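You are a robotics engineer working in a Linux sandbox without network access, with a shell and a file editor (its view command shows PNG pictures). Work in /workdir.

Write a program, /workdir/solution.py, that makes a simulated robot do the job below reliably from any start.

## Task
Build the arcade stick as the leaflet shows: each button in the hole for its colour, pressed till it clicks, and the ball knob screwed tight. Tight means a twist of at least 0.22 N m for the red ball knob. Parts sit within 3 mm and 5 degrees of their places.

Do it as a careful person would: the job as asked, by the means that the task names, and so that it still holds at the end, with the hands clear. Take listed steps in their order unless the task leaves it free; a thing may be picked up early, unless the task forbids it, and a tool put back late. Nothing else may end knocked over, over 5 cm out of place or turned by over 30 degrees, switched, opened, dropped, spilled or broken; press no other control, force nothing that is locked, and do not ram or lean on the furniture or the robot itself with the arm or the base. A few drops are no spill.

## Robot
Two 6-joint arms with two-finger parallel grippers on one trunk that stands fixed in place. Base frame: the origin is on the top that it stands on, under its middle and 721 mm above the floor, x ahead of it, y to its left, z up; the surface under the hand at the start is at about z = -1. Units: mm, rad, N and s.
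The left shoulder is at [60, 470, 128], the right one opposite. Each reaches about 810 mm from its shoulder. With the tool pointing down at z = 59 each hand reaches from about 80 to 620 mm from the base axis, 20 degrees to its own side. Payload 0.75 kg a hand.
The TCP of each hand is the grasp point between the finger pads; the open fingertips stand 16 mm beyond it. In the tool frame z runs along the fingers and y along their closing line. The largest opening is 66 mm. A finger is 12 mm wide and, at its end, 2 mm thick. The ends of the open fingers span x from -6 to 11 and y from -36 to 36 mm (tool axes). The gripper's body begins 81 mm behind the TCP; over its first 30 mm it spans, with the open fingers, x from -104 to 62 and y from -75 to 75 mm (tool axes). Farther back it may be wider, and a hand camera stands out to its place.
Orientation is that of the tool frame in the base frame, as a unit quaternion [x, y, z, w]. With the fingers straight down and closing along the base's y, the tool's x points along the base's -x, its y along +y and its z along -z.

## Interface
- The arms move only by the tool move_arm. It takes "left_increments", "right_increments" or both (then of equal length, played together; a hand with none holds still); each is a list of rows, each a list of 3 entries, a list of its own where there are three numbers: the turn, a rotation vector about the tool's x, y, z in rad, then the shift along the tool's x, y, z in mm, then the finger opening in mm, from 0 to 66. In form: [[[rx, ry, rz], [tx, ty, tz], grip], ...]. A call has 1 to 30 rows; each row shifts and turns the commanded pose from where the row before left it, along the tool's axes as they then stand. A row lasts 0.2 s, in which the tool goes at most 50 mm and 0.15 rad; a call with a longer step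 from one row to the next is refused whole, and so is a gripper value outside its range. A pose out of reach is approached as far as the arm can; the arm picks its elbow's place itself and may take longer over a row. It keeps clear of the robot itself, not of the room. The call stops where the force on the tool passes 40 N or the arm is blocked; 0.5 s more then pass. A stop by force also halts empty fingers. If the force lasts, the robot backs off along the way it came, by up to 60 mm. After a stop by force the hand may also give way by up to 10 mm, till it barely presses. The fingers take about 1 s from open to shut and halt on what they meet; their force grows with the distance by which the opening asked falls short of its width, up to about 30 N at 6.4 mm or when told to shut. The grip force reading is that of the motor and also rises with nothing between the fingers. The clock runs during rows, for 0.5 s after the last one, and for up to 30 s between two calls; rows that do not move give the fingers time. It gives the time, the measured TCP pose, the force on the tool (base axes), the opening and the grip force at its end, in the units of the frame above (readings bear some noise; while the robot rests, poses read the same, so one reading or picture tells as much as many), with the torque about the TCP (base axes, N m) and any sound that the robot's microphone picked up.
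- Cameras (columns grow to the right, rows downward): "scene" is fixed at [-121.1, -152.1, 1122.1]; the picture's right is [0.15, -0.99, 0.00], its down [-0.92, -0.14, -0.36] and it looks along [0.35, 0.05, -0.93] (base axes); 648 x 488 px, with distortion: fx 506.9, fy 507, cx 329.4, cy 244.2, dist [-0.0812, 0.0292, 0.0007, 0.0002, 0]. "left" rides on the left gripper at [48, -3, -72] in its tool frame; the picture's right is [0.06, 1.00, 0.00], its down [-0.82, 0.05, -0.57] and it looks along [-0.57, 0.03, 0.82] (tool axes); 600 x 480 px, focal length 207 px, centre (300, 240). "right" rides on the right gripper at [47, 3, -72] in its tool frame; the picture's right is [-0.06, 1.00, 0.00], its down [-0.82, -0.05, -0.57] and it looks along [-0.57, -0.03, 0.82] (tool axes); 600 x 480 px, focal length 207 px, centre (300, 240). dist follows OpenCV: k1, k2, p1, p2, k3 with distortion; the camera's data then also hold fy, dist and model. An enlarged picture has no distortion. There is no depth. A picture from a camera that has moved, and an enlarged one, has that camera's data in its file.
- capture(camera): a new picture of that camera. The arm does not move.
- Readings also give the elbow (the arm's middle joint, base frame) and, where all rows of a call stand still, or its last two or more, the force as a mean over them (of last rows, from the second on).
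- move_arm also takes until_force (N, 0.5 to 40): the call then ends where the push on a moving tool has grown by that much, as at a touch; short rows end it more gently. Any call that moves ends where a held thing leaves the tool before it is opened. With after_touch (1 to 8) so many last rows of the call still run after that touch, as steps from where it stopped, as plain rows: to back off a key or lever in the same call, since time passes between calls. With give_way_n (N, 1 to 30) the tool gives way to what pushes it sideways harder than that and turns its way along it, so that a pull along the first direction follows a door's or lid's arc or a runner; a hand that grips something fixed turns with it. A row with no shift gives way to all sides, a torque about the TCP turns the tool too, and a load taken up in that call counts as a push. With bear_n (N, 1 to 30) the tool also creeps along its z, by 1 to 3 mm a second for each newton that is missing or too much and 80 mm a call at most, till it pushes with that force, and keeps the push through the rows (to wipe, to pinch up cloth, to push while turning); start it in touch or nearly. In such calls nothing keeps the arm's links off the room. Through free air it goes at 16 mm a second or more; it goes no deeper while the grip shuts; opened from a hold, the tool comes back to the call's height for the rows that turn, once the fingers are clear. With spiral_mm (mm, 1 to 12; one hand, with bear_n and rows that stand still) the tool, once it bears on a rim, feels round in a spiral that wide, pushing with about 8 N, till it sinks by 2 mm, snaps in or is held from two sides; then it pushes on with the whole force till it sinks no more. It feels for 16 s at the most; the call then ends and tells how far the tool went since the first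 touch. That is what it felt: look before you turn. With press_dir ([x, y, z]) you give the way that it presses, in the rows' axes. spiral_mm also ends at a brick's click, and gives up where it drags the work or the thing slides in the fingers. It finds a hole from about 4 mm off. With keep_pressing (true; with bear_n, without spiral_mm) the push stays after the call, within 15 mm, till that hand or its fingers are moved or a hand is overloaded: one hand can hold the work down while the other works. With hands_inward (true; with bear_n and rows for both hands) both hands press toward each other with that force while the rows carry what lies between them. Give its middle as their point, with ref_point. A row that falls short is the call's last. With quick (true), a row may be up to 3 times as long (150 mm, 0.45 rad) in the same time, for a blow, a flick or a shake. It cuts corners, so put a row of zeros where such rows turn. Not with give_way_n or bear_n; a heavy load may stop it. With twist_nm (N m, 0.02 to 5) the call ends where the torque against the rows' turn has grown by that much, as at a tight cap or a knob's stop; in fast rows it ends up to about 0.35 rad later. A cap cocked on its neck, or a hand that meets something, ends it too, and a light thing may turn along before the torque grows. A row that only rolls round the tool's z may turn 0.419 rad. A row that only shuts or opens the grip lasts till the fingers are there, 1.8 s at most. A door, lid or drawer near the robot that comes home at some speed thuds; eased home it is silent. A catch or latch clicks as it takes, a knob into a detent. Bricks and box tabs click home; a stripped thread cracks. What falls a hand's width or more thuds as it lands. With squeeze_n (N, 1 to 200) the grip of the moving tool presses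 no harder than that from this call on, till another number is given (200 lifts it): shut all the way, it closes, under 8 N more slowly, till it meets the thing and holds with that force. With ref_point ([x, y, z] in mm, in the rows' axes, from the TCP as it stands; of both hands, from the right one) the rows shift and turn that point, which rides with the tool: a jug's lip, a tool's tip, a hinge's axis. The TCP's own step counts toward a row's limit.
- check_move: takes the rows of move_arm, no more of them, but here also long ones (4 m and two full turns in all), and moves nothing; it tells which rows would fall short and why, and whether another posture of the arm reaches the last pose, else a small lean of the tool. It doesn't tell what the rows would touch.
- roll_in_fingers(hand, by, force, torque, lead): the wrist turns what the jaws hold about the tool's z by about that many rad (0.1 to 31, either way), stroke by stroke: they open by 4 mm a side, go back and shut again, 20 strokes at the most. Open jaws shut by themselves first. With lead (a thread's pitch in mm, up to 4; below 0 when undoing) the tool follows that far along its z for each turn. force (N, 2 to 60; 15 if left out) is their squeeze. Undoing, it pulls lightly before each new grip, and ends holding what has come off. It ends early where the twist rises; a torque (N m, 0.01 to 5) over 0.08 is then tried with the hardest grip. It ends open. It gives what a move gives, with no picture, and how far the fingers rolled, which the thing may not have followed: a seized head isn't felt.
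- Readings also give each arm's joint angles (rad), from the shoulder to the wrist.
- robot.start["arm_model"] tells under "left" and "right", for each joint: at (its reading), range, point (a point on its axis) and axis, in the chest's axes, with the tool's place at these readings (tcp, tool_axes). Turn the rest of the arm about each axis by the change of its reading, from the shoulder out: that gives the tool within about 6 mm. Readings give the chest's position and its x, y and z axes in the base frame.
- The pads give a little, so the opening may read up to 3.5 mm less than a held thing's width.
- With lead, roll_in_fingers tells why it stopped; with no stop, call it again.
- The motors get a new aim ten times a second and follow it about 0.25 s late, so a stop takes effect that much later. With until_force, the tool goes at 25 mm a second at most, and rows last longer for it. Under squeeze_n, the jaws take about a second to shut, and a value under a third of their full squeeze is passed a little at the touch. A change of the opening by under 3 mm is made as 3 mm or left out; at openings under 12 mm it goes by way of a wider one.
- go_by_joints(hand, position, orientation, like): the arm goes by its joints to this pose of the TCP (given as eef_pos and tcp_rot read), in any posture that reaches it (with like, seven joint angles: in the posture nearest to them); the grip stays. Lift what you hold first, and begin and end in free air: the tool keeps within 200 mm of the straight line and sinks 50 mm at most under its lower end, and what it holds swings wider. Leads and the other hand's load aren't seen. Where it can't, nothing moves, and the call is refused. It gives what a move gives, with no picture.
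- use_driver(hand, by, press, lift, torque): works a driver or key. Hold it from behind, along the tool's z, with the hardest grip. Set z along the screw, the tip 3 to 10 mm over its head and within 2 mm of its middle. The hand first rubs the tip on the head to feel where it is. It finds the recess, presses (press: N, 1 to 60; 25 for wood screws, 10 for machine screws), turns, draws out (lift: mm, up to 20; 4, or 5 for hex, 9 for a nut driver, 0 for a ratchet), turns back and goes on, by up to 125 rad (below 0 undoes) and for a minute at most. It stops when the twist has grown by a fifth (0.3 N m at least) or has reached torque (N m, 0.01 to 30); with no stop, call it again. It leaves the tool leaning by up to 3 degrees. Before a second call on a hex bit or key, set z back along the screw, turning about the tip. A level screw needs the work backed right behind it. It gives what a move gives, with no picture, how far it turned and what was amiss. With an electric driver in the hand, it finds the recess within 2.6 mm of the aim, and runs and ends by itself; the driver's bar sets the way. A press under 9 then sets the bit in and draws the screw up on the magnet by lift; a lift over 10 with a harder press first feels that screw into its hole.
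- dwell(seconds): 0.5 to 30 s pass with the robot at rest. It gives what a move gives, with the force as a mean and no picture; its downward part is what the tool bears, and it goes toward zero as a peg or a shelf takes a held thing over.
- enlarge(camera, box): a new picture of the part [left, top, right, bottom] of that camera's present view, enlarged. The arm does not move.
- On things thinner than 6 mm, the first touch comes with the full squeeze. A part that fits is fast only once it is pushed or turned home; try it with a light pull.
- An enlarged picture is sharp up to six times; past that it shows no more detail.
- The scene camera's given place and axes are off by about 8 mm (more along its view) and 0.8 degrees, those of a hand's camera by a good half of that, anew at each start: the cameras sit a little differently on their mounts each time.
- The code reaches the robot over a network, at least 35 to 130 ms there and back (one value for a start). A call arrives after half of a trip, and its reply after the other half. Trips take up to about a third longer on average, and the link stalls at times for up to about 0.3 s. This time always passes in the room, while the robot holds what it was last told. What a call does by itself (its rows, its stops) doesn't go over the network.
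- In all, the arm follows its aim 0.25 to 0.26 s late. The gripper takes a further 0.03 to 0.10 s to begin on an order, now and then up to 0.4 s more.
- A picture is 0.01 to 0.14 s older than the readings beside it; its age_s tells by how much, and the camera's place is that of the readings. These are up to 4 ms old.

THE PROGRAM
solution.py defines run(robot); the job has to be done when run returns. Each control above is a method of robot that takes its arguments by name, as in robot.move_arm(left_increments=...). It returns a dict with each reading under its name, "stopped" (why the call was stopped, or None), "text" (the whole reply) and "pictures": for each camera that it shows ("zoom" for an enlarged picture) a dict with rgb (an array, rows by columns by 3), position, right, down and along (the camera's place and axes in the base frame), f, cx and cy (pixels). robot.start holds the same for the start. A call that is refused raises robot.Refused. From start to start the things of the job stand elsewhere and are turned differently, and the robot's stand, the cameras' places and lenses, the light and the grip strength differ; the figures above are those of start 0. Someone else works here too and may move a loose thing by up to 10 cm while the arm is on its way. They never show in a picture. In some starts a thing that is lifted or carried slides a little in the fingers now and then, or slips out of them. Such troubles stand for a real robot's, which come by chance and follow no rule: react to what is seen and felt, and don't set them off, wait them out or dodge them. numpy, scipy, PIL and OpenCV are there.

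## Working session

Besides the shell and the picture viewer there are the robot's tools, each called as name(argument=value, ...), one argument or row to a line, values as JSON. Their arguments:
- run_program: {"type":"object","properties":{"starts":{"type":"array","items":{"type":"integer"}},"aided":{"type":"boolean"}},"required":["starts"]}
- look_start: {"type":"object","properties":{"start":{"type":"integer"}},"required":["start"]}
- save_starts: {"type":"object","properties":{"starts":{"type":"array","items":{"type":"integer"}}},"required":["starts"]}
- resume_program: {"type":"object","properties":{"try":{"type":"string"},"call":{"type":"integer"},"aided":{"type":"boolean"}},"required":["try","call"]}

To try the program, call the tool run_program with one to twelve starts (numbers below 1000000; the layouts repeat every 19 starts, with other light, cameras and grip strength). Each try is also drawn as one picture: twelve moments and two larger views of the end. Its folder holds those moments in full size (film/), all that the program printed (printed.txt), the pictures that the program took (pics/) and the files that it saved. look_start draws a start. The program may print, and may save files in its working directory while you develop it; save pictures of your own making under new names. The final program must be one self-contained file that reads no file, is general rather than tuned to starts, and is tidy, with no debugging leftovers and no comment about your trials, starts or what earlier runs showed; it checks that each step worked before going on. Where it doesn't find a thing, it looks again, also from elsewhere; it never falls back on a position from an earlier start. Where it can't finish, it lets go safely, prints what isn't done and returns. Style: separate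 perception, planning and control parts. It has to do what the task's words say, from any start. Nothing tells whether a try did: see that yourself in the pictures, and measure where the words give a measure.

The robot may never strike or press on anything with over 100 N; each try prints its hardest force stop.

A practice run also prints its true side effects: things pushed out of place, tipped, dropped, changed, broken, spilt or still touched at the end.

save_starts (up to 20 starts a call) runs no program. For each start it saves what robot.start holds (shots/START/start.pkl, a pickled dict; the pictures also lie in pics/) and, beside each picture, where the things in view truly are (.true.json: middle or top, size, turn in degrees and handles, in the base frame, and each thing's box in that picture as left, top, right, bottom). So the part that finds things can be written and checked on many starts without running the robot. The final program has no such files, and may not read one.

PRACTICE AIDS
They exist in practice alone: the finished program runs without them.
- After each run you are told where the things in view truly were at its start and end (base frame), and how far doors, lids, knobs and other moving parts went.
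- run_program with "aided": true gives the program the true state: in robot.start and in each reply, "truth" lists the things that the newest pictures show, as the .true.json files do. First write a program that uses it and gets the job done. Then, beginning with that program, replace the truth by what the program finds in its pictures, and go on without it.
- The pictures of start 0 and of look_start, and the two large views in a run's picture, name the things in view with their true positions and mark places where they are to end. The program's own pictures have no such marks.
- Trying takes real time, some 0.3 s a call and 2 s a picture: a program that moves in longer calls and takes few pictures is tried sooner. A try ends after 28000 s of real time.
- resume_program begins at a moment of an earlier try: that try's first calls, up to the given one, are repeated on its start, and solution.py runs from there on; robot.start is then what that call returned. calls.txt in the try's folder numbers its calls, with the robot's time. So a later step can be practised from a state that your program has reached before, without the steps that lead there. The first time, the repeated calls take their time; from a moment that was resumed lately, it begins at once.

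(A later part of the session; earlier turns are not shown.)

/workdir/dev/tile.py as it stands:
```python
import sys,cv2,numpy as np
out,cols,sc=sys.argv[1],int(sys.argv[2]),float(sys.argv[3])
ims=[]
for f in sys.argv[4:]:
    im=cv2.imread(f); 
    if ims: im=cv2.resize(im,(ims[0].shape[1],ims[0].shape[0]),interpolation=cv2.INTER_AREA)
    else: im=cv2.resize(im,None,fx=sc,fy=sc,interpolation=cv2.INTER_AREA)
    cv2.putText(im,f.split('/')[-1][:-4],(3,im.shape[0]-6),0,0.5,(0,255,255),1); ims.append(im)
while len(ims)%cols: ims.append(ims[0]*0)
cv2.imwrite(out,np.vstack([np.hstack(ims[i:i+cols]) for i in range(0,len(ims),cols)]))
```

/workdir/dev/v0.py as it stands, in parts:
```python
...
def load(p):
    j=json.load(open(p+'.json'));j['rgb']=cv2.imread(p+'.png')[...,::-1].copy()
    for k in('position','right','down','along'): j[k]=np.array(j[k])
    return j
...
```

```bash
cd /workdir && ls -la . dev runs && cat dev/base0.py dev/kin0.py
```

```text
.:
total 40
drwxr-xr-x  7 agent agent 4096 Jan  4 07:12 .
drwxr-xr-x 22 root  root  4096 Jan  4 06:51 ..
drwxr-xr-x  2 agent agent 4096 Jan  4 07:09 dev
drwxr-xr-x  2 agent agent 4096 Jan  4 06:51 pics
drwxr-xr-x 11 agent agent 4096 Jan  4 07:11 runs
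drwxr-xr-x 21 agent agent 4096 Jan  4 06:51 shots
-rw-r--r--  1 agent agent 4664 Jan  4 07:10 solution.py
drwxr-xr-x  3 agent agent 4096 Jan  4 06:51 start0

dev:
total 24716
drwxr-xr-x 2 agent agent    4096 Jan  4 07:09 .
drwxr-xr-x 7 agent agent    4096 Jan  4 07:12 ..
-rw-r--r-- 1 agent agent  425111 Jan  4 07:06 005_start0_left.pkl
-rw-r--r-- 1 agent agent  425447 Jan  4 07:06 005_start0_right.pkl
-rw-r--r-- 1 agent agent  424894 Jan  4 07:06 005_start3_left.pkl
-rw-r--r-- 1 agent agent  420863 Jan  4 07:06 005_start3_right.pkl
-rw-r--r-- 1 agent agent     919 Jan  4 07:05 a.py
-rw-r--r-- 1 agent agent    1305 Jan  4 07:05 b.py
-rw-r--r-- 1 agent agent    2226 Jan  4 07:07 base0.py
-rw-r--r-- 1 agent agent     644 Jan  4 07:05 c.py
-rw-r--r-- 1 agent agent     932 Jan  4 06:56 chk.py
-rw-r--r-- 1 agent agent    1014 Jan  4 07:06 d.py
-rw-r--r-- 1 agent agent    2242 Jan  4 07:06 e.py
-rw-r--r-- 1 agent agent     565 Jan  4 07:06 f.py
-rw-r--r-- 1 agent agent     485 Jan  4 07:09 g.py
-rw-r--r-- 1 agent agent    3537 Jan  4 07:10 h.py
-rw-r--r-- 1 agent agent    1829 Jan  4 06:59 kin0.py
-rw-r--r-- 1 agent agent 2843732 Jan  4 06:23 m0.png
-rw-r--r-- 1 agent agent 2721943 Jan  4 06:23 m1.png
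-rw-r--r-- 1 agent agent 2615204 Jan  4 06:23 m2.png
-rw-r--r-- 1 agent agent  471749 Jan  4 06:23 m3.png
-rw-r--r-- 1 agent agent 3441430 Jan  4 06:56 m4.png
-rw-r--r-- 1 agent agent     900 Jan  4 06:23 mont.py
-rw-r--r-- 1 agent agent    1098 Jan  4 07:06 plot.py
-rw-r--r-- 1 agent agent 1631257 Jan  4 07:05 poses.pkl
-rw-r--r-- 1 agent agent 1631288 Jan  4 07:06 poses2.pkl
-rw-r--r-- 1 agent agent 2380007 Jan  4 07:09 t.png
-rw-r--r-- 1 agent agent 2800700 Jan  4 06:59 t2.png
-rw-r--r-- 1 agent agent 2972399 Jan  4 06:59 t3.png
-rw-r--r-- 1 agent agent     532 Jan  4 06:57 tile.py
-rw-r--r-- 1 agent agent     703 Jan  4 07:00 v0.py
-rw-r--r-- 1 agent agent    3985 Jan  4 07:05 v1.py

runs:
total 44
drwxr-xr-x 11 agent agent 4096 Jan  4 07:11 .
drwxr-xr-x  7 agent agent 4096 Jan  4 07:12 ..
drwxr-xr-x  3 agent agent 4096 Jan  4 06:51 002_start0
drwxr-xr-x  4 agent agent 4096 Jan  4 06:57 003_start0
drwxr-xr-x  4 agent agent 4096 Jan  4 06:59 004_start3
drwxr-xr-x  4 agent agent 4096 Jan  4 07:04 005_start0
drwxr-xr-x  4 agent agent 4096 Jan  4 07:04 005_start3
drwxr-xr-x  4 agent agent 4096 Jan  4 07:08 006_start0
drwxr-xr-x  4 agent agent 4096 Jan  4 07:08 006_start14
drwxr-xr-x  4 agent agent 4096 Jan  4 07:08 006_start3
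drwxr-xr-x  4 agent agent 4096 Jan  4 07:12 007_start3
import numpy as np, time, pickle, os
from scipy.spatial.transform import Rotation as Rot
np.set_printoptions(precision=2,suppress=True,linewidth=200)
def down(yaw=0.0, lean=0.0):
    """yaw: heading of tool -x; lean>0: fingers point toward that heading."""
    return (Rot.from_euler('z',yaw)*Rot.from_euler('y',-lean)).as_matrix()@np.diag([-1.,1,-1])
class Arm:
    def __init__(s,robot,h):
        s.r=robot;s.h=h;s.take(robot.start);s.cp=s.p.copy();s.cR=s.R.copy();s.g=s.last[h+'_opening'];s.g=min(66,s.g)
    def take(s,r):
        s.last=r;s.p=np.array(r[s.h+'_eef_pos'],float);s.R=Rot.from_quat(r[s.h+'_tcp_rot']).as_matrix();return r
    def rows(s,p,R,g,v=30,w=0.12,still=0):
        rv=Rot.from_matrix(s.cR.T@R).as_rotvec();d=np.asarray(p,float)-s.cp
        n=max(1,int(np.ceil(max(np.linalg.norm(d)/v,np.linalg.norm(rv)/w))))
        rows=[];Rk=s.cR
        for i in range(n):
            rows.append([list(map(float,rv/n)),list(map(float,Rk.T@d/n)),float(g)]);Rk=Rk@Rot.from_rotvec(rv/n).as_matrix()
        return rows+[[[0,0,0],[0,0,0],float(g)]]*still
    def go(s,p=None,R=None,g=None,v=30,w=0.12,still=0,**kw):
        p=s.cp if p is None else p;R=s.cR if R is None else R;g=s.g if g is None else g
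        rows=s.rows(p,R,g,v,w,still);t=time.time()
        for k in range(0,len(rows),30):
            r=s.take(s.r.move_arm(**{s.h+'_increments':rows[k:k+30]},**kw))
        s.cp=np.array(p,float);s.cR=R;s.g=g
        if 0: print(s.h,'cmd',s.cp,'err',s.p-s.cp,'rot',np.degrees(Rot.from_matrix(s.R@s.cR.T).as_rotvec()),'F',r[s.h+'_force'],'g',r[s.h+'_opening'],'t',r['time_s'],r['stopped'],list(r.get('pictures',{})),round(time.time()-t,2))
        return r
class Log:
    def __init__(s,robot): s._r=robot;s.start=robot.start;s.Refused=robot.Refused;s.calls=[('start',{},s.slim(robot.start))]
    def slim(s,r):
        r=dict(r);r['pictures']={k:{a:b for a,b in v.items() if a!='rgb'} for k,v in r.get('pictures',{}).items()};return r
    def __getattr__(s,n):
        def f(**kw):
            r=getattr(s._r,n)(**kw);s.calls.append((n,kw,s.slim(r)));return r
        return f
    def save(s): pickle.dump(s.calls,open('log.pkl','wb'))
def run(robot):
    r=Log(robot)
    try: main(r)
    finally: r.save()
import numpy as np, pickle
from scipy.spatial.transform import Rotation as Rot
import cv2
np.set_printoptions(precision=2,suppress=True,linewidth=200)
def rot(v): return cv2.Rodrigues(np.asarray(v,float))[0]
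def rv(R): return Rot.from_matrix(R).as_rotvec()
class Kin:
    def __init__(s,m,chest):
        k=[0,1,3,4,5,6]
        s.at=np.array(m['at'])[k];s.pt=np.array(m['point'])[k]+chest;s.ax=np.array(m['axis'])[k];s.ax/=np.linalg.norm(s.ax,axis=1)[:,None]
        s.p=np.array(m['tcp'])+chest;s.R=Rot.from_matrix(np.array(m['tool_axes']).T).as_matrix();s.k=k
    def fk(s,q):
        R=np.eye(3);t=np.zeros(3);A=[];P=[]
        for i in range(6):
            A.append(R@s.ax[i]);P.append(R@s.pt[i]+t)
            Ri=rot(s.ax[i]*(q[i]-s.at[i]));t=t+R@(s.pt[i]-Ri@s.pt[i]);R=R@Ri
        p=R@s.p+t;A=np.array(A);P=np.array(P)
        return p,R@s.R,np.vstack([np.cross(A,p-P).T,A.T])
    def ik(s,p,R,q):
        q=q.copy()
        for _ in range(30):
            pp,RR,J=s.fk(q);e=np.r_[p-pp,rv(R@RR.T)];q+=np.linalg.solve(J,e)
        return q
if __name__=='__main__':
    C=pickle.load(open('runs/004_start3/log.pkl','rb'))
    st=C[0][2]
    for h in ('right','left'):
        K=Kin(st['arm_model'][h],np.array([0,0,128.]))
        print(st['arm_model'][h]['tool_axes'],Rot.from_quat(st[h+'_tcp_rot']).as_matrix().round(4).tolist())
        cp,cR=K.p.copy(),K.R.copy()
        for n,kw,r in C:
            if h+'_increments' in kw:
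                for row in kw[h+'_increments']: cp=cp+cR@row[1];cR=cR@rot(row[0])
                q=np.array(r[h+'_joint angles'])[K.k];p,R,J=K.fk(q)
                qc=K.ik(cp,cR,q)
                tau=J.T@np.r_[np.array(r[h+'_force'])/1000,r[h+'_torque']]
                print(p-r[h+'_eef_pos'],np.degrees(rv(R@Rot.from_quat(r[h+'_tcp_rot']).as_matrix().T)),'qc-q',(qc-q)*1000,'tau',tau)
```

```bash
cd /workdir && cat dev/v0.py dev/v1.py dev/e.py dev/h.py; cat solution.py | tail -80
```

```text
import numpy as np, cv2, json
from scipy.spatial.transform import Rotation as Rot
np.set_printoptions(precision=2,suppress=True,linewidth=200)
def load(p):
    j=json.load(open(p+'.json'));j['rgb']=cv2.imread(p+'.png')[...,::-1].copy()
    for k in('position','right','down','along'): j[k]=np.array(j[k])
    return j
def ortho(p,c,yaw,w,h,res):
    u,v=np.meshgrid((np.arange(int(w/res))+.5)*res-w/2,h/2-(np.arange(int(h/res))+.5)*res)
    X=np.stack([c[0]+u*np.cos(yaw)-v*np.sin(yaw),c[1]+u*np.sin(yaw)+v*np.cos(yaw),0*u+c[2]],-1)-p['position']
    z=X@p['along'];return cv2.remap(p['rgb'],(p['cx']+p['f']*(X@p['right'])/z).astype('f4'),(p['cy']+p['f']*(X@p['down'])/z).astype('f4'),cv2.INTER_LINEAR)
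from v0 import *
from kin0 import Kin,rot,rv
import pickle
from scipy.optimize import least_squares
def T_(R=np.eye(3),t=(0,0,0)):
    T=np.eye(4);T[:3,:3]=R;T[:3,3]=t;return T
inv=np.linalg.inv
def ap(T,P): return P@T[:3,:3].T+T[:3,3]
def ex(d): return T_(rot(d[3:]),d[:3])
def lg(T): return np.r_[T[:3,3],rv(T[:3,:3])]
class View:
    def __init__(s,p):
        s.img=p['rgb'].astype('f4');s.f=p['f'];s.c=np.array([p['cx']-.5,p['cy']-.5])
        s.given=T_(Rot.from_matrix(np.c_[p['right'],p['down'],p['along']]).as_matrix(),p['position'])
    def proj(s,X): return s.c+s.f*X[...,:2]/np.maximum(X[...,2:],1)
    def at(s,uv): 
        return cv2.remap(s.img,uv[...,0].astype('f4'),uv[...,1].astype('f4'),cv2.INTER_LINEAR,borderMode=cv2.BORDER_REPLICATE)
HOLES=np.array([[u,74,12] for u in(-12,28,68,108)]+[[u,v-d,15] for d in(0,44) for u,v in((-18,14),(24,26),(66,26),(108,20))],float)
def case_edges(eye,H=HOLES,th=4,tri=(-92,0,28.5,39,5.6),half=(145,100)):
    P=[];T=[];S=[]
    a=np.arange(32)*np.pi/16;n=np.c_[np.cos(a),np.sin(a),0*a];t=np.c_[-np.sin(a),np.cos(a),0*a]
    for (u,v,r),(u0,v0,r0) in zip(H,HOLES):
        p=np.array([u,v,0])+r*n;far=((eye-np.array([u0,v0,0])-r0*n)*n).sum(1)<0;p[far,2]=-th
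        P+=list(p);T+=list(t);S+=[1]*len(a)
    for k in range(8):
        R=rot([0,0,k*np.pi/4]);c=np.array([[tri[2],-tri[4],0],[tri[3],0,0],[tri[2],tri[4],0]])@R.T+[tri[0],tri[1],0]
        for i in range(3):
            for f in(.3,.5,.7): d=c[(i+1)%3]-c[i];P.append(c[i]+f*d);T.append(d/np.linalg.norm(d));S.append(-1)
    c=np.array([[1,-1,0],[1,1,0],[-1,1,0],[-1,-1,0]])*np.r_[half,0]
    for i in range(4):
        d=c[(i+1)%4]-c[i];dn=d/np.linalg.norm(d);o=np.cross(dn,[0,0,1]);z=-th*((eye-np.sign(c[i])*[145,100,0])@o>0)
        for f in np.linspace(.03,.97,30): P.append(c[i]+f*d+[0,0,z]);T.append(dn);S.append(-1)
    return np.array(P),np.array(T),np.array(S)
def search(v,Tco,P,T,S,r):
    X=ap(Tco,P);uv=v.proj(X);d=v.proj(ap(Tco,P+.1*T))-uv;d/=np.linalg.norm(d,axis=1)[:,None]+1e-12;n=np.c_[-d[:,1],d[:,0]]
    s=np.arange(-r-2,r+2.01,.5)
    pr=sum(v.at(uv[:,None]+s[None,:,None]*n[:,None]+k*d[:,None]) for k in(-1,0,1)).mean(-1)/3
    g=cv2.filter2D(pr,-1,np.float32([[-.5,-1,-1,0,1,1,.5]])/2.5)[:,3:-3]*S[:,None];s=s[3:-3]
    i=g[:,1:-1].argmax(1)+1;k=np.arange(len(i));a,b,c=g[k,i-1],g[k,i],g[k,i+1]
    ok=(b>12)&(b>=a)&(b>=c)&(X[:,2]>10)&(uv>3).all(1)&(uv<np.array(v.img.shape[1::-1])-4).all(1)
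    off=s[i]+.25*(a-c)/np.minimum(a-2*b+c,-1e-6)
    return uv+off[:,None]*n,n,ok
def fit(v,Tco,edges,ranges=(6,3,2)):
    for r in ranges:
        P,T,S=edges(inv(Tco)[:3,3]);m,n,ok=search(v,Tco,P,T,S,r)
        f=lambda d:((v.proj(ap(Tco@ex(d),P[ok]))-m[ok])*n[ok]).sum(1)
        o=least_squares(f,np.zeros(6),loss='cauchy',f_scale=r/8,x_scale=[1,1,1,.01,.01,.01]);Tco=Tco@ex(o.x)
    return Tco,(abs(o.fun)<.6).sum(),np.median(abs(o.fun))
def find_case(v,z=36):
    res=2.;xs=np.arange(50,560,res);ys=np.arange(-300,300,res);G=np.stack([*np.meshgrid(xs,ys),np.full((len(ys),len(xs)),z)],-1)
    Tcw=inv(v.given);g=v.at(v.proj(ap(Tcw,G))).max(-1)
    bg=cv2.morphologyEx(g,cv2.MORPH_CLOSE,np.ones((23,23)))
    n,l,st,c=cv2.connectedComponentsWithStats((g<.4*bg).astype('u1'))
    ok=(st[:,4]>35)&(st[:,4]<260)&(st[:,4]>.6*st[:,2]*st[:,3]);B=c[ok]*res+[xs[0],ys[0]];b=B@[1,1j];h=HOLES[:,:2]@[1,1j];best=(0,)
    for i,j in((4,6),(8,10),(5,7),(9,11),(4,9),(6,11)):
        for p in b:
            for q in b:
                k=(q-p)/(h[j]-h[i])
                if not .75<abs(k)<1.25: continue
                D=abs((p+k*(h-h[i]))[:,None]-b);sc=np.exp(-D.min(1)**2/50).sum()
                if sc>best[0]: best=(sc,D)
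    if best[0]<4: return None
    D=best[1];m=D.min(1)<10;uv=v.proj(ap(Tcw,np.c_[B[D.argmin(1)[m]],np.full(m.sum(),z)]))
    K=np.array([[v.f,0,v.c[0]],[0,v.f,v.c[1]],[0,0,1]])
    _,r,t=cv2.solvePnP(np.c_[HOLES[m,:2],np.full(m.sum(),-2.)],uv,K,None,flags=cv2.SOLVEPNP_SQPNP)
    return fit(v,T_(rot(r.ravel()),t.ravel()),case_edges)
from v1 import *
np.set_printoptions(precision=2)
out=pickle.load(open('poses2.pkl','rb'))
def grav(K,q):
    R=np.eye(3);t=np.zeros(3);A=[];P=[]
    for i in range(6):
        A.append(R@K.ax[i]);P.append(R@K.pt[i]+t)
        Ri=rot(K.ax[i]*(q[i]-K.at[i]));t=t+R@(K.pt[i]-Ri@K.pt[i]);R=R@Ri
    p=R@K.p+t;Rt=R@K.R
    ms=[(1,.8,P[1]+.7*(P[2]-P[1])),(2,.8,P[2]+.5*(P[3]-P[2])),(3,.32,(P[3]+P[4])/2),(4,.41,(P[4]+P[5])/2),(5,.6,p+Rt@[-10,0,-100])]
    return np.array([sum(A[j]@np.cross(c-P[j],[0,0,-9.81*m]) for l,m,c in ms if l>=j) for j in range(6)])/1000
for run in out:
    st,rows=out[run];t=[x for x in st['truth'] if 'case' in x['name']][0];s=t['size'][0]/290
    W=T_(rot([0,0,np.radians(t['yaw'])]),[*t['centre'][:2],t['foot_top_z'][0]+42*s])
    for h in ('left','right'):
        K=Kin(st['arm_model'][h],np.array([0,0,128.]));print(run,h)
        rr=[r for r in rows if r['h']==h and r['fit']]
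        Hs=[inv(T_(Rot.from_quat(r['read'][h+'_tcp_rot']).as_matrix(),r['read'][h+'_eef_pos']))@r['given'] for r in rr]
        H=Hs[0]@ex(np.mean([lg(inv(Hs[0])@x) for x in Hs],0));print('H',H[:3,3],rv(H[:3,:3]).round(4).tolist())
        for r in rr:
            T=r['given']@inv(H);r['q']=K.ik(T[:3,3],T[:3,:3],np.array(r['read'][h+'_joint angles'])[K.k]);r['g']=grav(K,r['q']);r['qc']=K.ik(r['cmd'][:3,3],r['cmd'][:3,:3],r['q'])
        def res(x,rr):
            o=[]
            for r in rr:
                p,R,_=K.fk(r['q']+x[:6]/1000+x[6:12]/1000*r['g']);T=r['fit'][0].copy();T[:3,3]*=s*(1+x[24]/1000)
                tool=W@ex(x[18:24]*[1,1,1,.001,.001,.001])@inv(T)@inv(H)@ex(x[12:18]*[1,1,1,.001,.001,.001])
                o.append(np.r_[tool[:3,3]-p,rv(tool[:3,:3]@R.T)*1000])
            return np.array(o)
        for name,sag in(('off',[1e-3]*6),('sag',[1e-3,5,5,10,10,1e-3])):
            pr=np.r_[[40]*6,sag,5,5,5,8,8,8,.3,.3,5,.1,.1,5,20]
            o=least_squares(lambda x:np.r_[(res(x,rr[:23])/[.3,.3,.3,1.5,1.5,1.5]).ravel(),x/pr],np.zeros(25),loss='soft_l1',x_scale=pr)
            x=o.x;print(name,'rms',res(x,rr[:23]).std(0),'\n  dq',x[:6],'sag',x[6:12],'\n  he',x[12:18],'W',x[18:])
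        e=res(x,rr[-60:]);print('small',e.mean(0),e.std(0))
        pickle.dump((rr,res(x,rr)),open(f'{run}_{h}.pkl','wb'))
from v1 import *
import glob
H0={'left':T_(rot([-0.4898,-0.4608,1.4598]),[47.8,-3.1,-70.35]),'right':T_(rot([-0.47,-0.4977,1.5745]),[48.3,3.76,-72.2])}
HE={(3,'left'):[-1.05,3.3,1.7,1.3,-5.5,.45],(3,'right'):[.9,3.35,-2.3,2,-1,-.5],(0,'left'):[5.72,-3.99,-2.41,-1.83,-9.2,-0.62],(0,'right'):[4.3,-4.7,-3.3,4.5,1.5,1.1]}
sc=np.array([1,1,1,.001,.001,.001])
def verts(x,g,s):
    V=x.reshape(-1,3).copy();V[:,1]=s*(V[:,1]+g/2);return V   # top-far, top-near, A, B, rear
obs={(66,-1):[(128,154),(137,199),(0,174),(3,478)],(66,1):[(440,173),(429,213),(599,216),(520,478)],(34,-1):[(205,159),(209,202),(0,203),(121,478)],(34,1):[(366,168),(359,209),(599,248),(414,478)],(6,-1):[(272,163),(272,205),(0,241),(216,478)],(6,1):[(300,165),(298,206),(540,270),(324,478)]}
x0=np.array([[20,15,-24],[8,1.5,16],[8,0,16],[-4,0,16],[-12,0,-24]],float).ravel()
H=inv(ex(HE[0,'left']*sc))@H0['left']
def f(x):
    o=[]
    for (g,s),p in obs.items():
        X=ap(inv(H),verts(x,g,s));u=X[:,:2]/X[:,2:]*413.2+[299.5,259.5];p=np.array(p,float)
        d=lambda a,b,c:((b-a)[0]*(c-a)[1]-(b-a)[1]*(c-a)[0])/np.linalg.norm(b-a)
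        o+=[*(u[2]-p[0]),*(u[3]-p[1]),d(u[0],u[1],p[2]),d(u[3],u[4],p[3])]
    return np.r_[o,(x[[2,14]]+24)*10,(x[3:6]-x[6:9]-[0,1.5,0])*10]
o=least_squares(f,x0);print(o.x.reshape(-1,3),o.fun.std());x=o.x
def edges(x,g):
    P=[];T=[];S=[]
    for s in(-1,1):
        V=verts(x,g,s)
        for a,b,fr in((0,1,np.linspace(.1,.96,30)),(2,3,np.linspace(.15,.85,12)),(3,4,np.linspace(.05,1.3,30))):
            P+=[V[a]+k*(V[b]-V[a]) for k in fr];T+=[(V[b]-V[a])/np.linalg.norm(V[b]-V[a])]*len(fr);S+=[s]*len(fr)
    return np.array(P),np.array(T),np.array(S)
def con(z):
    z=z.copy();z[[2,14]]=-24;z[3]=z[6];z[[5,8,11]]=16;return z
x=con(x)
sets=[]
for st in (3,0,14):
    C=pickle.load(open(f'../runs/006_start{st}/log.pkl','rb'));fs=sorted(glob.glob(f'../runs/006_start{st}/pics/*.png'))[3:];k=0;V=[]
    for n,kw,r in C:
        if n=='move_arm': last=r
        if n in('capture','enlarge'): 
            v=View(load(fs[k][:-4]));v.img=(v.img/128)**2*128/1.3;V.append((v,last[kw['camera']+'_opening']));k+=1
    for h,VV in(('left',V[:10]),('right',V[20:30])):
        T=inv(inv(ex(HE.get((st,h),np.zeros(6))*sc))@H0[h])
        for r in (30,15,8,4):
            M=[(v,edges(x,g),)+search(v,T,*edges(x,g),r) for v,g in VV[::2][:3]]
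            o=least_squares(lambda d:np.concatenate([((v.proj(ap(T@ex(d*sc),e[0]))-m)*n).sum(1)[ok] for v,e,m,n,ok in M]),np.zeros(6),loss='cauchy',f_scale=r/8);T=T@ex(o.x*sc)
        sets.append([st,h,VV,T]);print([g for v,g in VV[::2]])
for r in(3,2):
    M=[[(v,g)+search(v,T,*edges(x,g),r) for v,g in VV] for st,h,VV,T in sets]
    def f(z):
        o=[];xx=con(z[:15]);pri=list(z[:15]-xx)
        E0=edges(xx,0);
        for i,(st,h,VV,T) in enumerate(sets):
            d=z[15+8*i:23+8*i];TT=T@ex(d[:6]*sc)
            o+=[(((v.proj(ap(TT,E0[0]+np.outer(E0[2],[0,g/2+d[7],0])))-m)*n).sum(1)+d[6]*E0[2])[ok] for v,g,m,n,ok in M[i]]
            he=lg(H0[h]@TT)/sc
            pri+=[d[7]*5]
            if (st,h) in HE: pri+=list((he-HE[st,h])*[.1,.1,.003,.02,.02,.005])
        return np.r_[np.concatenate(o),(xx[[2,14]]+24)*10,(xx[3:6]-xx[6:9])[2]*10,pri]
    o=least_squares(f,np.r_[x,np.zeros(8*len(sets))],loss='cauchy',f_scale=.3,x_scale='jac',max_nfev=60);x=con(o.x[:15])
    for i,s in enumerate(sets): s[3]=s[3]@ex(o.x[15+8*i:21+8*i]*sc)
print(x.reshape(-1,3),np.median(abs(o.fun)))
for i,(st,h,VV,T) in enumerate(sets): print(st,h,lg(H0[h]@T)/sc,o.x[21+8*i:23+8*i],HE.get((st,h)))
        s.last=r;s.p=np.array(r[s.h+'_eef_pos'],float);s.R=Rot.from_quat(r[s.h+'_tcp_rot']).as_matrix();return r
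    def rows(s,p,R,g,v=30,w=0.12,still=0):
        rv=Rot.from_matrix(s.cR.T@R).as_rotvec();d=np.asarray(p,float)-s.cp
        n=max(1,int(np.ceil(max(np.linalg.norm(d)/v,np.linalg.norm(rv)/w))))
        rows=[];Rk=s.cR
        for i in range(n):
            rows.append([list(map(float,rv/n)),list(map(float,Rk.T@d/n)),float(g)]);Rk=Rk@Rot.from_rotvec(rv/n).as_matrix()
        return rows+[[[0,0,0],[0,0,0],float(g)]]*still
    def go(s,p=None,R=None,g=None,v=30,w=0.12,still=0,**kw):
        p=s.cp if p is None else p;R=s.cR if R is None else R;g=s.g if g is None else g
        rows=s.rows(p,R,g,v,w,still);t=time.time()
        for k in range(0,len(rows),30):
            r=s.take(s.r.move_arm(**{s.h+'_increments':rows[k:k+30]},**kw))
        s.cp=np.array(p,float);s.cR=R;s.g=g
        if 0: print(s.h,'cmd',s.cp,'err',s.p-s.cp,'rot',np.degrees(Rot.from_matrix(s.R@s.cR.T).as_rotvec()),'F',r[s.h+'_force'],'g',r[s.h+'_opening'],'t',r['time_s'],r['stopped'],list(r.get('pictures',{})),round(time.time()-t,2))
        return r
class Log:
    def __init__(s,robot): s._r=robot;s.start=robot.start;s.Refused=robot.Refused;s.calls=[('start',{},s.slim(robot.start))]
    def slim(s,r):
        r=dict(r);r['pictures']={k:{a:b for a,b in v.items() if a!='rgb'} for k,v in r.get('pictures',{}).items()};return r
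    def __getattr__(s,n):
        def f(**kw):
            r=getattr(s._r,n)(**kw);s.calls.append((n,kw,s.slim(r)));return r
        return f
    def save(s): pickle.dump(s.calls,open('log.pkl','wb'))
def run(robot):
    r=Log(robot)
    try: main(r)
    finally: r.save()
import numpy as np, pickle
from scipy.spatial.transform import Rotation as Rot
import cv2
np.set_printoptions(precision=2,suppress=True,linewidth=200)
def rot(v): return cv2.Rodrigues(np.asarray(v,float))[0]
def rv(R): return Rot.from_matrix(R).as_rotvec()
class Kin:
    def __init__(s,m,chest):
        k=[0,1,3,4,5,6]
        s.at=np.array(m['at'])[k];s.pt=np.array(m['point'])[k]+chest;s.ax=np.array(m['axis'])[k];s.ax/=np.linalg.norm(s.ax,axis=1)[:,None]
        s.p=np.array(m['tcp'])+chest;s.R=Rot.from_matrix(np.array(m['tool_axes']).T).as_matrix();s.k=k
    def fk(s,q):
        R=np.eye(3);t=np.zeros(3);A=[];P=[]
        for i in range(6):
            A.append(R@s.ax[i]);P.append(R@s.pt[i]+t)
            Ri=rot(s.ax[i]*(q[i]-s.at[i]));t=t+R@(s.pt[i]-Ri@s.pt[i]);R=R@Ri
        p=R@s.p+t;A=np.array(A);P=np.array(P)
        return p,R@s.R,np.vstack([np.cross(A,p-P).T,A.T])
    def ik(s,p,R,q):
        q=q.copy()
        for _ in range(30):
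            pp,RR,J=s.fk(q);e=np.r_[p-pp,rv(R@RR.T)];q+=np.linalg.solve(J,e)
        return q

rad=np.radians
def main(robot):
    out=open('out.txt','w')
    A={h:Arm(robot,h) for h in ('left','right')}
    K={h:Kin(robot.start['arm_model'][h],np.array([0,0,128.])) for h in A}
    for h in A: A[h].cp,A[h].cR=K[h].p.copy(),K[h].R.copy()
    A['right'].go([220,-300,280],down())
    h='left';a,k=A[h],K[h]
    def show(tag,r):
        a.take(r);q=np.array(r[h+'_joint angles'])[k.k];qc=k.ik(a.cp,a.cR,q)
        extra={x:y for x,y in r.items() if not x.startswith(('left','right','chest','text','pict','time')) and y}
        print(tag,r['time_s'],a.p,'F',r.get(h+'_mean force',r[h+'_force']),r[h+'_torque'],'lag',((qc-q)*1000).round(),extra,file=out)
    show('go',a.go([250,30,120],down(rad(-60)),g=0))
    for z in list(range(100,20,-5))+[30,40,50,60,70,80,100]:
        r=a.go([250,30,z],still=3);show(f'z{z}',r)
        if r['stopped']: break
    show('until',a.go([250,30,30],v=4,until_force=5))
    show('still',a.go(still=2))
    show('up',a.go(a.cp+[0,0,30]))
    show('down',a.go(a.cp-[0,0,15]))
    for f in (5,15,28):
        show(f'bear{f}',a.go(still=10,bear_n=f))
        show('still',a.go(still=2))
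    show('up',a.go(a.cp+[0,0,50]))
    for p in ([250,30,150],[300,100,200],[250,30,150]):
        r=robot.go_by_joints(hand=h,position=p,orientation=Rot.from_matrix(a.cR).as_quat().tolist());a.cp=np.array(p,float);show('joints',r)
        show('still',a.go(still=2))
```

View /workdir/start0/pics/000_scene.png

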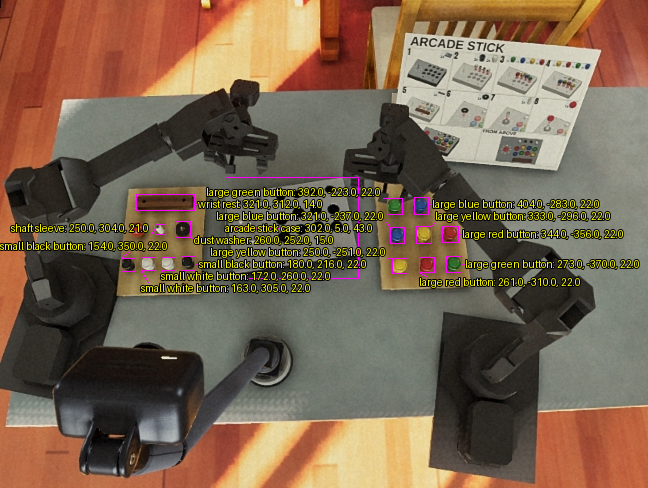

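```bash
cd /workdir && ls runs/004_start3/pics runs/006_start3/pics | head -150; python3 - <<'E'
import json
t=json.load(open('shots/0/pics/000_scene.true.json')) if __import__('os').path.exists('shots/0/pics/000_scene.true.json') else None
print(type(t))
for x in (t if isinstance(t,list) else t['things']): print({k:v for k,v in x.items() if k!='box'})
E
```

```text
runs/004_start3/pics:
000_left.json
000_left.png
000_right.json
000_right.png
000_scene.json
000_scene.png
006_scene.json
006_scene.png
007_zoom.json
007_zoom.png
008_zoom.json
008_zoom.png
009_zoom.json
009_zoom.png
013_left.json
013_left.png
014_zoom.json
014_zoom.png
015_zoom.json
015_zoom.png
018_left.json
018_left.png
019_zoom.json
019_zoom.png
020_zoom.json
020_zoom.png
021_zoom.json
021_zoom.png
026_left.json
026_left.png
027_zoom.json
027_zoom.png
028_zoom.json
028_zoom.png
029_zoom.json
029_zoom.png
030_zoom.json
030_zoom.png
034_left.json
034_left.png
035_zoom.json
035_zoom.png
036_zoom.json
036_zoom.png
038_left.json
038_left.png
039_zoom.json
039_zoom.png
040_zoom.json
040_zoom.png
041_zoom.json
041_zoom.png
045_right.json
045_right.png
046_zoom.json
046_zoom.png
050_right.json
050_right.png
051_zoom.json
051_zoom.png
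052_zoom.json
052_zoom.png
057_left.json
057_left.png
058_zoom.json
058_zoom.png
059_zoom.json
059_zoom.png
062_left.json
062_left.png
063_zoom.json
063_zoom.png
064_zoom.json
064_zoom.png
066_left.json
066_left.png
067_zoom.json
067_zoom.png
068_zoom.json
068_zoom.png
069_scene.json
069_scene.png
070_zoom.json
070_zoom.png

runs/006_start3/pics:
000_left.json
000_left.png
000_right.json
000_right.png
000_scene.json
000_scene.png
006_left.json
006_left.png
007_zoom.json
007_zoom.png
009_left.json
009_left.png
010_zoom.json
010_zoom.png
012_left.json
012_left.png
013_zoom.json
013_zoom.png
015_left.json
015_left.png
016_zoom.json
016_zoom.png
018_left.json
018_left.png
019_zoom.json
019_zoom.png
023_left.json
023_left.png
024_zoom.json
024_zoom.png
027_left.json
027_left.png
028_zoom.json
028_zoom.png
030_left.json
030_left.png
031_zoom.json
031_zoom.png
034_left.json
034_left.png
035_zoom.json
035_zoom.png
037_left.json
037_left.png
038_zoom.json
038_zoom.png
043_right.json
043_right.png
044_zoom.json
044_zoom.png
046_right.json
046_right.png
047_zoom.json
047_zoom.png
050_right.json
050_right.png
051_zoom.json
051_zoom.png
053_right.json
053_right.png
054_zoom.json
054_zoom.png
056_right.json
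<class 'dict'>
{'name': 'arcade stick case', 'centre': [302.0, 5.0, 43.0], 'size': [275.0, 190.0, 88.0], 'yaw': -71.0, 'tilt': 0, 'foot_top_z': [-1.0, 87.0]}
{'name': 'wrist rest', 'centre': [321.0, 312.0, 14.0], 'size': [133.0, 28.0, 15.0], 'yaw': -79.0, 'tilt': 0, 'foot_top_z': [7.0, 22.0]}
{'name': 'dust washer', 'centre': [260.0, 252.0, 15.0], 'size': [36.0, 36.0, 4.0], 'yaw': -79.0, 'tilt': 0, 'foot_top_z': [13.0, 17.0]}
{'name': 'shaft sleeve', 'centre': [250.0, 304.0, 21.0], 'size': [14.0, 14.0, 29.0], 'yaw': -79.0, 'tilt': 0, 'foot_top_z': [7.0, 35.0]}
{'name': 'small white button', 'centre': [172.0, 260.0, 22.0], 'size': [26.0, 26.0, 31.0], 'yaw': -79.0, 'tilt': 0, 'foot_top_z': [7.0, 38.0]}
{'name': 'small black button', 'centre': [154.0, 350.0, 22.0], 'size': [26.0, 26.0, 31.0], 'yaw': -79.0, 'tilt': 0, 'foot_top_z': [7.0, 38.0]}
{'name': 'small black button', 'centre': [180.0, 216.0, 22.0], 'size': [26.0, 26.0, 31.0], 'yaw': -79.0, 'tilt': 0, 'foot_top_z': [7.0, 38.0]}
{'name': 'small white button', 'centre': [163.0, 305.0, 22.0], 'size': [26.0, 26.0, 31.0], 'yaw': -79.0, 'tilt': 0, 'foot_top_z': [7.0, 38.0]}
{'name': 'large red button', 'centre': [344.0, -356.0, 22.0], 'size': [32.0, 32.0, 31.0], 'yaw': -79.0, 'tilt': 0, 'foot_top_z': [7.0, 38.0]}
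{'name': 'large yellow button', 'centre': [250.0, -251.0, 22.0], 'size': [32.0, 32.0, 31.0], 'yaw': -79.0, 'tilt': 0, 'foot_top_z': [7.0, 38.0]}
{'name': 'large blue button', 'centre': [404.0, -283.0, 22.0], 'size': [32.0, 32.0, 31.0], 'yaw': -79.0, 'tilt': 0, 'foot_top_z': [7.0, 38.0]}
{'name': 'large green button', 'centre': [273.0, -370.0, 22.0], 'size': [32.0, 32.0, 31.0], 'yaw': -79.0, 'tilt': 0, 'foot_top_z': [7.0, 38.0]}
{'name': 'large blue button', 'centre': [321.0, -237.0, 22.0], 'size': [32.0, 32.0, 31.0], 'yaw': -79.0, 'tilt': 0, 'foot_top_z': [7.0, 38.0]}
{'name': 'large green button', 'centre': [392.0, -223.0, 22.0], 'size': [32.0, 32.0, 31.0], 'yaw': -79.0, 'tilt': 0, 'foot_top_z': [7.0, 38.0]}
{'name': 'large red button', 'centre': [261.0, -310.0, 22.0], 'size': [32.0, 32.0, 31.0], 'yaw': -79.0, 'tilt': 0, 'foot_top_z': [7.0, 38.0]}
{'name': 'large yellow button', 'centre': [333.0, -296.0, 22.0], 'size': [32.0, 32.0, 31.0], 'yaw': -79.0, 'tilt': 0, 'foot_top_z': [7.0, 38.0]}
```

```bash
cd /workdir/dev && P=../runs/004_start3/pics; python3 tile.py t.png 3 0.85 $P/013_left.png $P/014_zoom.png $P/019_zoom.png $P/020_zoom.png $P/027_zoom.png $P/028_zoom.png $P/029_zoom.png $P/035_zoom.png $P/039_zoom.png
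```

```text
(no output)
```

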